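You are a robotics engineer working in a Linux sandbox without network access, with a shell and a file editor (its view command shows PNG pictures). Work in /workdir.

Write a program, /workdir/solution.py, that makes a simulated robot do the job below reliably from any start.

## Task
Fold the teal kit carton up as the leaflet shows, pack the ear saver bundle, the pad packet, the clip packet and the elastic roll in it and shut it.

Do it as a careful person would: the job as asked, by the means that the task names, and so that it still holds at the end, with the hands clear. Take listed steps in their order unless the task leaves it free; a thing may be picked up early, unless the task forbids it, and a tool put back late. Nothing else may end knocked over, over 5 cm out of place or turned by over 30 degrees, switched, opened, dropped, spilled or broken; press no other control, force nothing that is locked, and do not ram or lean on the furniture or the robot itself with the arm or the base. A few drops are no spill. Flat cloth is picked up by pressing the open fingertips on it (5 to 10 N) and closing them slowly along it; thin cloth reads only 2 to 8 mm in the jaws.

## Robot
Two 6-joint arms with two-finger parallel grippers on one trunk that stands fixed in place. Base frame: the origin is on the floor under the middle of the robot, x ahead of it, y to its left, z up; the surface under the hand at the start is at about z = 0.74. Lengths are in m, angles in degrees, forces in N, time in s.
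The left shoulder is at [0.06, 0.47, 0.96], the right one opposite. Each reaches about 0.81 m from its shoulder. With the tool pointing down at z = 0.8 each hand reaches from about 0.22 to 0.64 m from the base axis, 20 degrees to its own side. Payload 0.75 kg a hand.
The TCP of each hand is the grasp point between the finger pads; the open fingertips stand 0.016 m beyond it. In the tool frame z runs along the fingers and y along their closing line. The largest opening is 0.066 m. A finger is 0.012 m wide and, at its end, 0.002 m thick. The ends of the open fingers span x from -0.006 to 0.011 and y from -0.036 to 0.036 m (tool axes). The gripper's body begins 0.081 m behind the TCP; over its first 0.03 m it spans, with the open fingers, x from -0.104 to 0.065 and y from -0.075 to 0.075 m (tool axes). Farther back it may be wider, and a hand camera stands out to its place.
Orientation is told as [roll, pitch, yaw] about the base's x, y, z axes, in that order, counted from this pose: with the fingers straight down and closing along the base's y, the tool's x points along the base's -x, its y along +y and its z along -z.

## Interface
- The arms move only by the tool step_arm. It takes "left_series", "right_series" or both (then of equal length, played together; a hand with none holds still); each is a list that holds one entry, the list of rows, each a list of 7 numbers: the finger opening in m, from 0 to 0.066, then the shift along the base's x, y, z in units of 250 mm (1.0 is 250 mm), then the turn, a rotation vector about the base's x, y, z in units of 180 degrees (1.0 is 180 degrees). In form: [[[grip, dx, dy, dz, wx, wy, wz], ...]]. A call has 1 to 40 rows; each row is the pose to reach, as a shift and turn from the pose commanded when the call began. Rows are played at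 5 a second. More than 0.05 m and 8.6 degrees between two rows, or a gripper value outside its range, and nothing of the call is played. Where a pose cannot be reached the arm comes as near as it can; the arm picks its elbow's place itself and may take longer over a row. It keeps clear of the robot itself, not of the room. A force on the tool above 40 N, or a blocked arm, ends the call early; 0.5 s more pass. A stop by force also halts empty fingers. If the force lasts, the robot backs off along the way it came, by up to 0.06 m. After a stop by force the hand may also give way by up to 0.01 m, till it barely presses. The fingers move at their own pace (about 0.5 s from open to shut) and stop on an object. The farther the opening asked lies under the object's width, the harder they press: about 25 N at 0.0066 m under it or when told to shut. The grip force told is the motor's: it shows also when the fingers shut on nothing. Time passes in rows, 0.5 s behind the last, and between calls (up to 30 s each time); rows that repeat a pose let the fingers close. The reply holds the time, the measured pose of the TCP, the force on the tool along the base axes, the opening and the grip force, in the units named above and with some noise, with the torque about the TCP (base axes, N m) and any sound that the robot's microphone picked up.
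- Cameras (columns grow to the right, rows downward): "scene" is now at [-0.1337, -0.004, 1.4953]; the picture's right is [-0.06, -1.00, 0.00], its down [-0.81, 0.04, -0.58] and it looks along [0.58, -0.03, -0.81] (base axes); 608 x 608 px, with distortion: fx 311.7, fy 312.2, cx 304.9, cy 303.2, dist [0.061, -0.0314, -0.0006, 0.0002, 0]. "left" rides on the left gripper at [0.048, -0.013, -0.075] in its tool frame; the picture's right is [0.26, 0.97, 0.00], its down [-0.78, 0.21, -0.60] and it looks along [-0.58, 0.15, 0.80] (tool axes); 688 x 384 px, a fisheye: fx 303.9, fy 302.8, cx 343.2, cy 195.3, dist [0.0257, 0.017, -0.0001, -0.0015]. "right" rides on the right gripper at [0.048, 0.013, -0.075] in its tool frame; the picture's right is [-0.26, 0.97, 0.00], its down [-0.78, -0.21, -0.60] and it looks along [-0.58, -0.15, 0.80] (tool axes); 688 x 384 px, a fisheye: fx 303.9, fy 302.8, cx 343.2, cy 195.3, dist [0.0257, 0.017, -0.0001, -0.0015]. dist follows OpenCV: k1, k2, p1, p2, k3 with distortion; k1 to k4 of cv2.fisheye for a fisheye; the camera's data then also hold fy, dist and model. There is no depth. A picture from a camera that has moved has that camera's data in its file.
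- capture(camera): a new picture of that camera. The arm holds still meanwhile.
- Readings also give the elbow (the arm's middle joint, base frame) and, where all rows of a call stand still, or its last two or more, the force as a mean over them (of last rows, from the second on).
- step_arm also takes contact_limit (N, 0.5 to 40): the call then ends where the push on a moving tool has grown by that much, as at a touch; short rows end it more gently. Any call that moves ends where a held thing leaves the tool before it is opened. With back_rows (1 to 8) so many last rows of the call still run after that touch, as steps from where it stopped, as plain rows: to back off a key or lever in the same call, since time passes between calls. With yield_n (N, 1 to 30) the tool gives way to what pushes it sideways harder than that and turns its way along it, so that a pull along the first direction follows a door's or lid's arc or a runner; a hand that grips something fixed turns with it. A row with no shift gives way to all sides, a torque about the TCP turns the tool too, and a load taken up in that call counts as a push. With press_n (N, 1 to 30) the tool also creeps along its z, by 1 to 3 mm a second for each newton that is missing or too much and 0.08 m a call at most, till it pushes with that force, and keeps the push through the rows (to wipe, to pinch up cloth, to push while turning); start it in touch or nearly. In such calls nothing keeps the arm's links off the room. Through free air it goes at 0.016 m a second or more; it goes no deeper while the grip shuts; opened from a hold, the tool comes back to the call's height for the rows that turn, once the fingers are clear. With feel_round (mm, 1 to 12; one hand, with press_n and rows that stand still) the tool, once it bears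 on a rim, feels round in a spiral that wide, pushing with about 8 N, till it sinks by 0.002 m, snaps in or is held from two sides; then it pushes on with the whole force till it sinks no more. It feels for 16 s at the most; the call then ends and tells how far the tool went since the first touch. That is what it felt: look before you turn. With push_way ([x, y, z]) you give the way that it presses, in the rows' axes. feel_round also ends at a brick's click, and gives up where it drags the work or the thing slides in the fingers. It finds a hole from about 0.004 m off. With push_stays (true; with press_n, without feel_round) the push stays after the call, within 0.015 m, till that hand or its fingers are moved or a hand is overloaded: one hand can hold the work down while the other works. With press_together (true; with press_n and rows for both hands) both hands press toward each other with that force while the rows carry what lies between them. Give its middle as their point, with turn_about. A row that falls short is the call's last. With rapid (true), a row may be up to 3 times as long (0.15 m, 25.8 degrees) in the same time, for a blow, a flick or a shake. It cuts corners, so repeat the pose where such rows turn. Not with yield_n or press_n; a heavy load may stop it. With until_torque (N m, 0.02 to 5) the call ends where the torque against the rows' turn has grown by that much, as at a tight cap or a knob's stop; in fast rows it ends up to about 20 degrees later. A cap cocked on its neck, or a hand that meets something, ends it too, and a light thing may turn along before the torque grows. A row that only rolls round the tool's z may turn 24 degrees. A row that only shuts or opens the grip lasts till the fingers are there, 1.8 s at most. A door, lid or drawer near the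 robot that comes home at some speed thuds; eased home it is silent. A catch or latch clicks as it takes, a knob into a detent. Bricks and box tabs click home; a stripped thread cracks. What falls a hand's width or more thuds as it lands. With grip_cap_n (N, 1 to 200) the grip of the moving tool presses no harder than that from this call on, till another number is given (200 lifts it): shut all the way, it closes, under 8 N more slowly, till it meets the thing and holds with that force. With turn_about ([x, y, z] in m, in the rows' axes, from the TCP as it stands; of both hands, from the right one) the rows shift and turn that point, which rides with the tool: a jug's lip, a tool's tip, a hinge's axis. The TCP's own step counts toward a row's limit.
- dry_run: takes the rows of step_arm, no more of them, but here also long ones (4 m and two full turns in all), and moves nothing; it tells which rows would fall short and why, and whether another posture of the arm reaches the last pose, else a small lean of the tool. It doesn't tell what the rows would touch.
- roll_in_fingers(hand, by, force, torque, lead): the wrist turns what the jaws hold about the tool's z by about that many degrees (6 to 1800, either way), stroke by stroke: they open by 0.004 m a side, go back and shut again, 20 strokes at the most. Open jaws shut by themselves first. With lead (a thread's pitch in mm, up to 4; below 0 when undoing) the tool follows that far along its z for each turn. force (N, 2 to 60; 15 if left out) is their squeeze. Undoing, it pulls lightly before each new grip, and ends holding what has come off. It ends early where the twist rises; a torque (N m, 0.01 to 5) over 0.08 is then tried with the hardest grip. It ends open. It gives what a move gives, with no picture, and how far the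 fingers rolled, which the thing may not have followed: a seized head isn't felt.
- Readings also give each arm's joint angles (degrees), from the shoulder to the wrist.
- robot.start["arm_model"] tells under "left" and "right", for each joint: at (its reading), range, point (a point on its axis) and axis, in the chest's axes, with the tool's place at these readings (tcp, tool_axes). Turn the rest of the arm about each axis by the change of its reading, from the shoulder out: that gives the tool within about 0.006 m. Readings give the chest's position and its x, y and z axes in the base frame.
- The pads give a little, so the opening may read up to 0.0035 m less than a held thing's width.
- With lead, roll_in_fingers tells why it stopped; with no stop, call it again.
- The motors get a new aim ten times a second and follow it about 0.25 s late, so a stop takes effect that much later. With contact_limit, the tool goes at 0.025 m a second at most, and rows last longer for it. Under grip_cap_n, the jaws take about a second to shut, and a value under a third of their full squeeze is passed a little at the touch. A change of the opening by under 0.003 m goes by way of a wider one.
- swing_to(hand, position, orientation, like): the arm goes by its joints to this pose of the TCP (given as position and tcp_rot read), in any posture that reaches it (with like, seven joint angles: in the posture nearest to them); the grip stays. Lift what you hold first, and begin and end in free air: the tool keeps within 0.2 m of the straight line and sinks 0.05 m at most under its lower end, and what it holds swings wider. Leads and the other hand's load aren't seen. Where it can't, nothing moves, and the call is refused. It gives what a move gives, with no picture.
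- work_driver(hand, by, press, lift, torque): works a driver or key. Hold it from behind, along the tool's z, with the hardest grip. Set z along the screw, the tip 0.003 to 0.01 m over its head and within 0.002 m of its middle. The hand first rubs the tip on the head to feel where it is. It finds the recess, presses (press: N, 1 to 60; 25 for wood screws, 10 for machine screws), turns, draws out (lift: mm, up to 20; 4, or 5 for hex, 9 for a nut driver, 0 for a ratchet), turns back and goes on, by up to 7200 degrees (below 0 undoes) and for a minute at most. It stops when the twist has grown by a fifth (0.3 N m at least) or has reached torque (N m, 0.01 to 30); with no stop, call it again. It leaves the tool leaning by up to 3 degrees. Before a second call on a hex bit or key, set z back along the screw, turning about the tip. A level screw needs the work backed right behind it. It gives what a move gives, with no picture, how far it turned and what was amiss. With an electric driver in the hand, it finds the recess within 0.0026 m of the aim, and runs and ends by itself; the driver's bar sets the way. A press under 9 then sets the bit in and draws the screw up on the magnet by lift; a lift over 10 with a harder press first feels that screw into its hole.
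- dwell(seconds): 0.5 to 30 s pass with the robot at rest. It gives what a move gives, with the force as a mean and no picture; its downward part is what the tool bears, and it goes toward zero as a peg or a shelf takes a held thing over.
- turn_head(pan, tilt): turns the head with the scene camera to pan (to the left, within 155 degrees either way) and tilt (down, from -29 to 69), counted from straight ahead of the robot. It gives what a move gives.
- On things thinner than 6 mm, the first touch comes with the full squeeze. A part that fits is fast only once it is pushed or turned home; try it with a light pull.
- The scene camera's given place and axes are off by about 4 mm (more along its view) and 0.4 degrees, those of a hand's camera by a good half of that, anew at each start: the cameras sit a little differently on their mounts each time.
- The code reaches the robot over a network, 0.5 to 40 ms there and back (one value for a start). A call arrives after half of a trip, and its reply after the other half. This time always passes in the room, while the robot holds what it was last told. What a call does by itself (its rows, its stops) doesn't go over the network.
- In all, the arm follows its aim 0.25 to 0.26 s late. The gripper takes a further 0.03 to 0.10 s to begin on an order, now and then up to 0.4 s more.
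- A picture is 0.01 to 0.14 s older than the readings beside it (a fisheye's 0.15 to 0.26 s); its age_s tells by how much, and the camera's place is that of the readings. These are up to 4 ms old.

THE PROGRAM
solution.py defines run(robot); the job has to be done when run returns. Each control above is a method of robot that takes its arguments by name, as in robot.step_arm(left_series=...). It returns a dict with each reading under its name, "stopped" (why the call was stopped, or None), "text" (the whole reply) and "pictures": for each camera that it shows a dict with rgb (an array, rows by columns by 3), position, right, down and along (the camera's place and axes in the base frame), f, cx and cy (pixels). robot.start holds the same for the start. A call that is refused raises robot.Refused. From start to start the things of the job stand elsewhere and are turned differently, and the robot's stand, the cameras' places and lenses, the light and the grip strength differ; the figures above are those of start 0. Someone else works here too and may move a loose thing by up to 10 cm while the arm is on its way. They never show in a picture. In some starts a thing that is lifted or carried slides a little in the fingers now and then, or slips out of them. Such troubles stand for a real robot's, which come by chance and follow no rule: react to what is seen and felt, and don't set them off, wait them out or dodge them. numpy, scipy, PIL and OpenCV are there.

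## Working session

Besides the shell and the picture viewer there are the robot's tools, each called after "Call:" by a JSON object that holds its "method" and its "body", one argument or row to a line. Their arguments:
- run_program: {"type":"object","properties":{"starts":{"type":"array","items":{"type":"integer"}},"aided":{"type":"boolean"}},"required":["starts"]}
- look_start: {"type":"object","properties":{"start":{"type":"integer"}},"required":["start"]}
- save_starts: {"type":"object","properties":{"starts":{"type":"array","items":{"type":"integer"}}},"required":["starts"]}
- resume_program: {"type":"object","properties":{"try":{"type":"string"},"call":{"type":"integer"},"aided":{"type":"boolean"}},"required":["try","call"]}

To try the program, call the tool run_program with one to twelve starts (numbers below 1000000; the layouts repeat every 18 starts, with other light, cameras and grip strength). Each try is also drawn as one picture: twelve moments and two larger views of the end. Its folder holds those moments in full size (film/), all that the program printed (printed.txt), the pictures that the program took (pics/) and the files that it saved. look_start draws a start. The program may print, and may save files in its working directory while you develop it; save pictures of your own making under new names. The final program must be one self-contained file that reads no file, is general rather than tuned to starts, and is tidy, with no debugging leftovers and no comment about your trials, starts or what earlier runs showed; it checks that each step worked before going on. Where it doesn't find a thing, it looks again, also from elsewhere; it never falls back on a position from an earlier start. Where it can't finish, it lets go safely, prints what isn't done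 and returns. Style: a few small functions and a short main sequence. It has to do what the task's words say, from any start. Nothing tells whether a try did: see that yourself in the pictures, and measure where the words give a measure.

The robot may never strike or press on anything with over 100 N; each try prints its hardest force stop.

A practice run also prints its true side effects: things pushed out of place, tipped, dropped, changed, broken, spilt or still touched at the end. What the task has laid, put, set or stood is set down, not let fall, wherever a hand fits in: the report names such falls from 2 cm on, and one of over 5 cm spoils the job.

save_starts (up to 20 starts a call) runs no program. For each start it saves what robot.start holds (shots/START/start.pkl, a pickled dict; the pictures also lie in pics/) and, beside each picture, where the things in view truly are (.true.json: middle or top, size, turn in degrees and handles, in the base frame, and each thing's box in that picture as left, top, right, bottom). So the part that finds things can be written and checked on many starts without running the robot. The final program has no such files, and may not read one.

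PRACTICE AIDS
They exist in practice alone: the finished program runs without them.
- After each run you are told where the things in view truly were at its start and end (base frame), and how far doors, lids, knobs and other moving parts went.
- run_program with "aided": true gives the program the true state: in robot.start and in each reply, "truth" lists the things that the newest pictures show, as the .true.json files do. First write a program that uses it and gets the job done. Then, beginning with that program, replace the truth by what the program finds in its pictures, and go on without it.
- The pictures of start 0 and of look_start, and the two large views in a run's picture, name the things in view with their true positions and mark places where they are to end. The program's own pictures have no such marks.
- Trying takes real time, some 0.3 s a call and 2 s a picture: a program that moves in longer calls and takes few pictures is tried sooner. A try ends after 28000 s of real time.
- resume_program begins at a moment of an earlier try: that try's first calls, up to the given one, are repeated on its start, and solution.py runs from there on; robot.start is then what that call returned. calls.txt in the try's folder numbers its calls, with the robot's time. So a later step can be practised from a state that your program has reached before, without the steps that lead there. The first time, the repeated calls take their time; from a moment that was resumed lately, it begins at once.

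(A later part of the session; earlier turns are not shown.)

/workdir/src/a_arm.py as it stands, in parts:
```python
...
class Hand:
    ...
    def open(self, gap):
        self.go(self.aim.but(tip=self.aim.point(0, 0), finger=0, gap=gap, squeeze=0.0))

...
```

View /workdir/pics/chk.png

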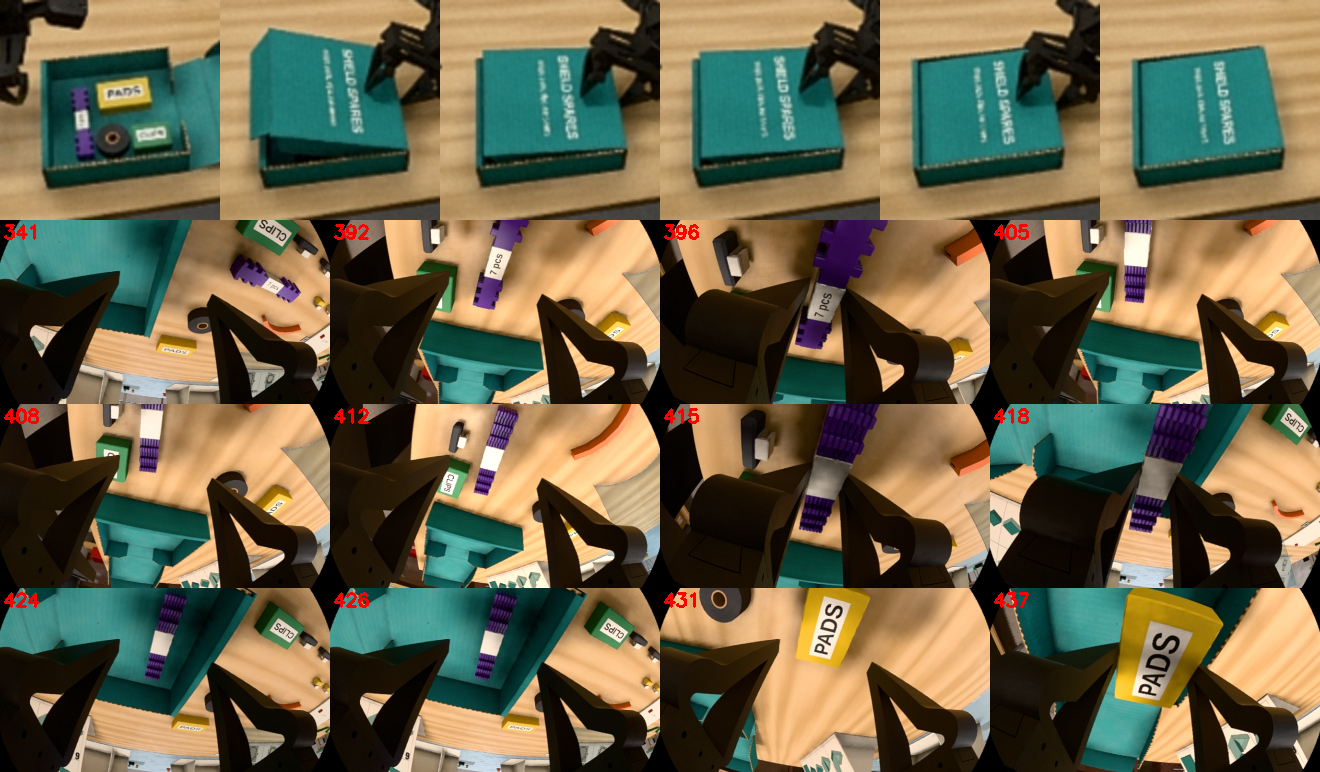

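```bash
cd /workdir && cat runs/12[46]_*/calls.txt | awk '{$1="";$2="";print}' | sort | uniq -c | sort -rn | head -12; python3 - <<'EOF'
import glob,json,cv2,numpy as np
for d in sorted(glob.glob('runs/12[46]_*')):
    C=[l.split() for l in open(d+'/calls.txt') if l[0].isdigit()]
    P=sorted(glob.glob(d+'/pics/*.png')); P=[p for p in P if not p.split('/')[-1].startswith('000')]
    s='';k=0
    for c in C:
        n=c[3]
        if n=='capture': s+={'scene':'S','left':'L','right':'R'}[P[k].split('_')[-1][:-4]]; k+=1
        elif n=='swing_to': s+='!'
        elif n=='step_arm': s+='.'
    import re
    s=re.sub(r'\.+',lambda m:str(len(m[0])),s).replace('!!','!')
    s=s[s.index('R1S')+3:]
    print(d[-3:],s)
EOF
```

```text
   7579   s step_arm
   2889   s capture
    409   s dry_run
    248   s swing_to
424 SSSSS1L2L5L1L8L3SR5SR1SR3SR5SR1SR2SR9SR11SR10!!2!12SR1SR19SR3SR3SR3SR4SL3SL3SL9SR5SR8SR7SR3SL4SR20SL20SR11SR5SR3L2L1SL5LSL1L3SL5LSL1L3SL5LSL1L3SL5LSL1SL5SL12SL1SL12SL5SL1
425 SSSSS1L2L6L2L7L1L7L2SR5SR1SR3SR2SR9SR11SR11!!1!!10!3SR1SR19SR3SR3SR3SR4SL3SL3SL9SR5SR8SR7SR3SL4SR20SL20SR11SR5SR4L3L1SL5LSL2L4SL5LSL1L3SL5LSL1L3SL5LSL1L3SL5LSL1SL5SL12SL5SL1
426 SSSSS1L2L5L2R7R2L7L1L8L2L7L2SR5SR1SR3SR2SR9SR11SR8!3!7!2!3SR1SR19SR3SR3SR3SR4SL3SL3SL9SR5SR8SR7SR3SL4SR20SL20SR11SR5SR4L3L1!5L1SL1L2L1SL5LSL2L4SL5LSL1L3SL5LSL1L3SL5LSL1SL5SL12SL5SL1
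427 SSSSS1L2L5L2R7R2R7R2L7L1L7L1L7L2SR5SR1SR3SR3!4SR1SR2SR9SR6!4SR3SR7!5SR16SR1SR8!4SR16SR3SR3SR3SR4SL3SL3SL9SR5SR8SR7SR3SL4SR14SR17SL11SL20SR11SR5SR4L3L1SL5LSL1L3SL5LSL1L3SL5LSL1L3SL5LSL1SL5SL12SL5SL1
428 SSSSS1L2L6L2L8L2L7L1L7L2SR5SR1SR3SR5SR1SR5SR1SR2SR9SR11SR10!13SR1SR19SR3SR3SR3SR4SL3SL3SL9SR5SR8SR7SR3SL4SR20SL20SR11SR5SR4L3L1SL5LSL2L4SL5LSL1L3SL5LSL1L3SL5LSL1L3SL5LSL1SL5SL12SL5SL1
429 SS1LSS1LS1L7L1L7L1L7L2SR5SR1SR3SR2SR9SR6!4SR3SR10!10SR1SR8!1!3!10SR3SR3SR3SR4SL3SL3SL9SR5SR8SR7SR3SL4SR14SR17SL2!10SL2!19SR9!3SR5SR3L2L5LSL1L2L1SL5LSL1L3SL5LSL1L3SL5LSL1L3SL5LSL1SL5SL12SL5SL1
430 SSSSS1L2L5L1L7L2SR5SR1SR3SR3!2!2!4SR1SR2SR9SR11SR10!2!9!4SR1SR8!12SR3SR2!3SR3SR4SL3SL3SL9SR5SR8SR7SR3SL1!2!!5SR9!12SL20SR11SR5SR3L2L1SL5LSL1L3SL5LSL1L3SL5LSL1L3SL5LSL1SL5SL12SL5SL1
431 SSSSS1L2L5L1L7L2SR5SR1SR3SR5SR1SR2SR9SR11SR19SR1SR10!10SR3SR2!3SR3SR4SL3SL3SL9SR5SR8SR7SR3SL4SR20SL2!17!!3SR11SR5SR3L2L1SL5LSL1L3SL5LSL1L3SL5LSL1L3SL5LSL1SL5SL12SL5SL1
432 SSSSS1L2L5L1L8L3SR5SR1SR3SR3!4SR1SR2SR9SR11SR10!10SR1SR8SR5!12SR3SR2!1!3SR3SR4SL3SL3SL9SR5SR8SR7SR3SL4SR20SL20SR11SR5SR3L2L1SL5LSL2L4SL5LSL2L4SL5LSL1L3SL5LSL1SL5SL12SL5SL1
433 SSSSS1L2L5L2R7R2L7L1L8L2L7L2SR5SR1SR3SR3!2!4SR1SR2SR9SR11SR10!10SR1SR10!10SR3SR3SR3SR4SL3SL3SL9SR5SR8SR7SR3SL4SR20SL20SR11SR5SR4L3L1SL5LSL2L4SL5LSL1L3SL5LSL1L3SL5LSL1SL5SL12SL5SL1
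434 SSSSS1L2L5L1L7L1L8L2L7L2SR5SR1SR3SR3!4SR1SR2SR9SR11SR10!10SR1SR8!12SR7SR3SR3SR3SR4SL3SL3SL9SR5SR8SR7SR3SL4SR14SR20SL20SR9!3SR5SR4L1SL1L2L1SL5LSL1L3SL5LSL1L3SL5LSL2L4SL5LSL1SL5SL12SL5SL1
435 SS1LSSS1L2L5L1L7L1L7L2SR5SR1SR3SR5SR1SR2SR9SR11SR10!1!10SR1SR7!1!13SR3SR3SR3SR4SL3SL3SL9SR5SR8SR7SR3SL4SR14SR20SL2!19SR4SR11SR5SR3L2L1SL5LSL1L3SL5LSL1L3SL5LSL1L3SL5LSL1SL5SL12SL5SL1
436 SSSSS1L8L2L7L1L7L2SR5SR1SR3SR5SR1SR2SR9SR11SR10!10SR1SR8!1!4SR16SR7SR3SR3SR3SR4SL3SL3SL9SR5SR8SR7SR3SL4SR20SL20SR11SR5SR3L5L1L2SSL1L2L1SL5LSL2L4SL5LSL1L3SL5LSL1L3SL5LSL1SL5SL12SL5SL1
437 SSSSS1L2L5L1L7L1L8L2L7L2SR5SR1SR3SR3!4SR1SR2SR7SR1SR7SR1SR9SR11SR19SR1SR10!10SR3SR3SR3SR4SL3SL3SL9SR5SR8SR7SR3SL1!2!!5SR20SL20SR11SR5SR3L2L1SL5LSL2L4SL5LSL2L4SL5LSL1L3SL5LSL1L3SL5LSL1SL5SL12SL5SL1
438 SSSSS1L2L5L1L7L2SR5SR1SR3SR3!4SR1SR2SR9SR11SR10!10SR1SR10!10SR3SR3SR3SR4SL3SL3SL9SR5SR8SR7SR3SL1!2!5SR20SL20SR11SR5SR3L2L1SL5LSL1L3SL5LSL2L4SL5LSL1L3SL5LSL1SL5SL12SL5SL1
439 SS1LSSS2SR5SR1SR3SR3!4SR1SR2SR9SR11SR22SR1SR19SR3SR3SR3SR4SL3SL3SL9SR5SR8SR7SR3SL4SR20SL20SR4SR11SR5SR3L2L1SL5LSL1L3SL5LSL1L3SL5LSL1L3SL5LSL1SL5SL12SL5SL1
440 SSSSS1L2L5L1L8L2L7L2L8L2SR5SR1SR3SR5SR1SR2SR9SR11SR19SR1SR10!10SR3SR3SR3SR4SL3SL2!3SL9SR5SR8SR7SR3SL4SR20SL20SR9!!3SR5SR4L1SL1L2L1SL2!4LSL7SR2SSSS1L2L1SL5LSL2L4SL5LSL2L4SL5LSL2L4SL5LSL1SL5SL12SL5SL1
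441 SSSSS1L2L5L2L8L2SR5SR1SR3SR3!2!4SR1SR2SR9SR11SR8!12SR1SR8!4SR16SR3SR3SR3SR4SL3SL3SL9SR5SR8SR7SR3SL4SR20SL20SR4SR11SR4SR5SR3L2L1SL5LSL2L4SL5LSL2L4SL5LSL1L3SL5LSL1SL5SL12SL5SL1
442 SSSSS2L9L3SR5SR1SR3SR5SR1SR2SR9SR11SR10!13SR1SR8!4!1!12SR3SR3SR3SR4SL3SL3SL9SR5SR8SR7SR3SL4SR20SL2!19SR11SR5SR3L2L1SL5LSL1L3SL5LSL1L3SL5LSL1L3SL5LSL1SL5SL12SL5SL1
443 SSSSS1L2L6L2L7L1L7L2SR5SR1SR3SR2SR9SR11SR19SR1SR8SR16SR3SR3SR3SR4SL3SL3SL9SR5SR8SR7SR3SL4SR20SL20SR11SR5SR4L3L1SL5LSL2L4SL5LSL1L3SL5LSL1L3SL5LSL1SL5SL12SL5SL1
444 SSSSS1L2L5L2R7R2L8L2L7L1L7L2SR5SR1SR3SR2SR9SR6!7SR16!4SR1SR10!10SR3SR3SR3SR4SL3SL3SL9SR5SR8SR7SR3SL4SR20SL20SR11SR5SR3L2L1SL5LSL2L4SL5LSL1L3SL5LSL1L3SL5LSL1SL5SL12SL5SL1
445 SSSSS1L2L5L2R7R2R7R2L7L1L7L1L7L2SR5SR1SR3SR3!4SR1SR2SR9SR11SR19SR1SR19SR3SR3SR3SR4SL3SL3SL9SR5SR8SR7SR3SL4SR14SR20SL20SR11SR5SR4L3L1SL5LSL1L3SL5LSL1L3SL5LSL1L3SL5LSL1SL5SL12SL5SL1
446 SSSSS1L2L6L2L7L1L8L2L7L2SR5SR1SR3SR5SR1SR5SR2SR9SR11SR10!2!12SR1SR10!10SR7SR3SR3SR3SR4SL3SL3SL9SR5SR8SR7SR3SL1!2!2!5SR20SL20SR9!!1!3SR5SR4L2SSL1L5LSL1L2L1SL5LSL1L3SL5LSL1L3SL5LSL1L3SL5LSL1SL5SL12SL1SL12SL5SL1
447 SS1LSS1LS1L7L1L8L2L7L2SR5SR1SR3SR2SR9SR11SR10!10SR1SR19SR3SR3SR3SR4SL3SL3SL9SR5SR8SR7SR3SL4SR20SL20SR4SR11SR5SR3L2L5LSL1L2L1SL5LSL1L3SL5LSL1L3SL5LSL1L3SL5LSL1L3SL5LSL1SL5SL12SL5SL1
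```

```bash
cd /workdir && python3 - <<'EOF'
import glob,cv2,numpy as np
rows=[]
for s,a in ((440,-28),(436,-28)):
    L=sorted(glob.glob('runs/126_start%d/pics/*_left.png'%s))[a:a+8]
    ims=[cv2.putText(cv2.resize(cv2.imread(f),(330,184)),'%d %s'%(s,f[-12:-9]),(3,18),0,.6,(0,0,255),2) for f in L]
    rows+=[np.hstack(ims[:4]),np.hstack(ims[4:])]
cv2.imwrite('pics/chk2.png',np.vstack(rows))
EOF
```

```text
(no output)
```

View /workdir/pics/chk2.png

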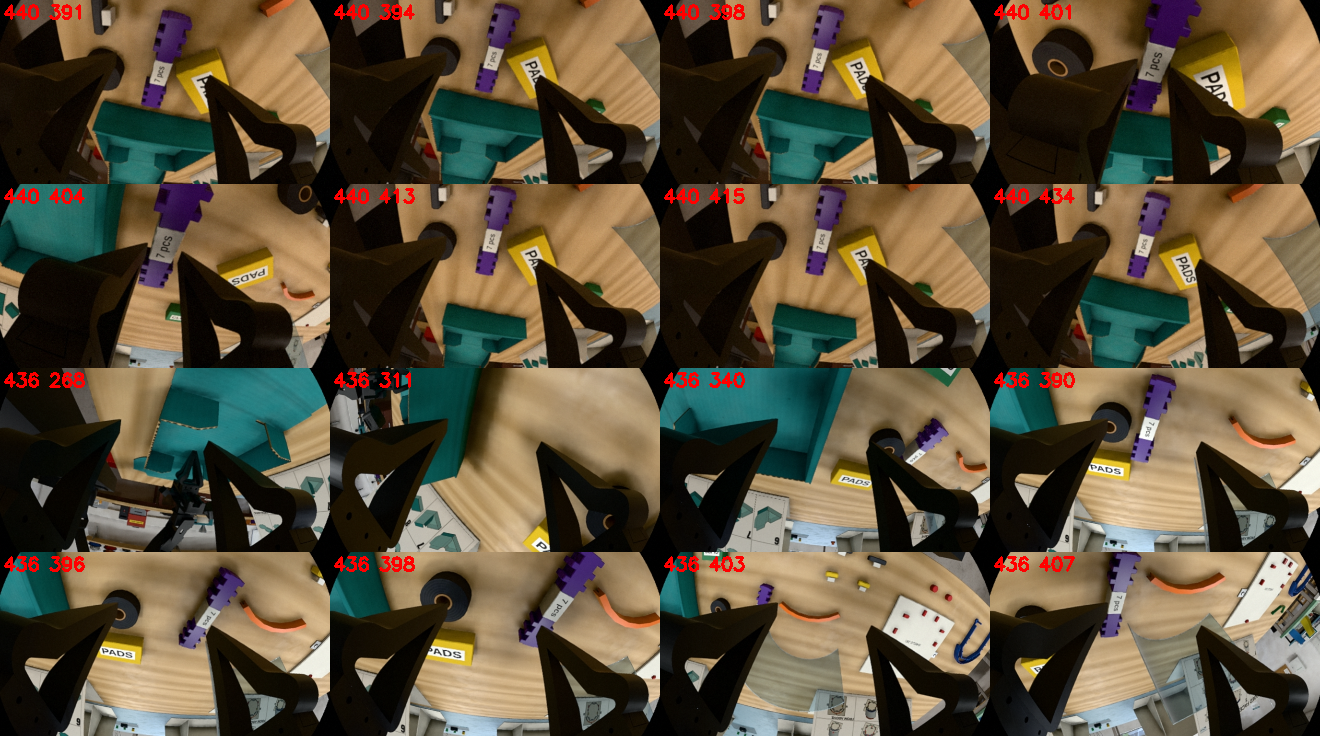

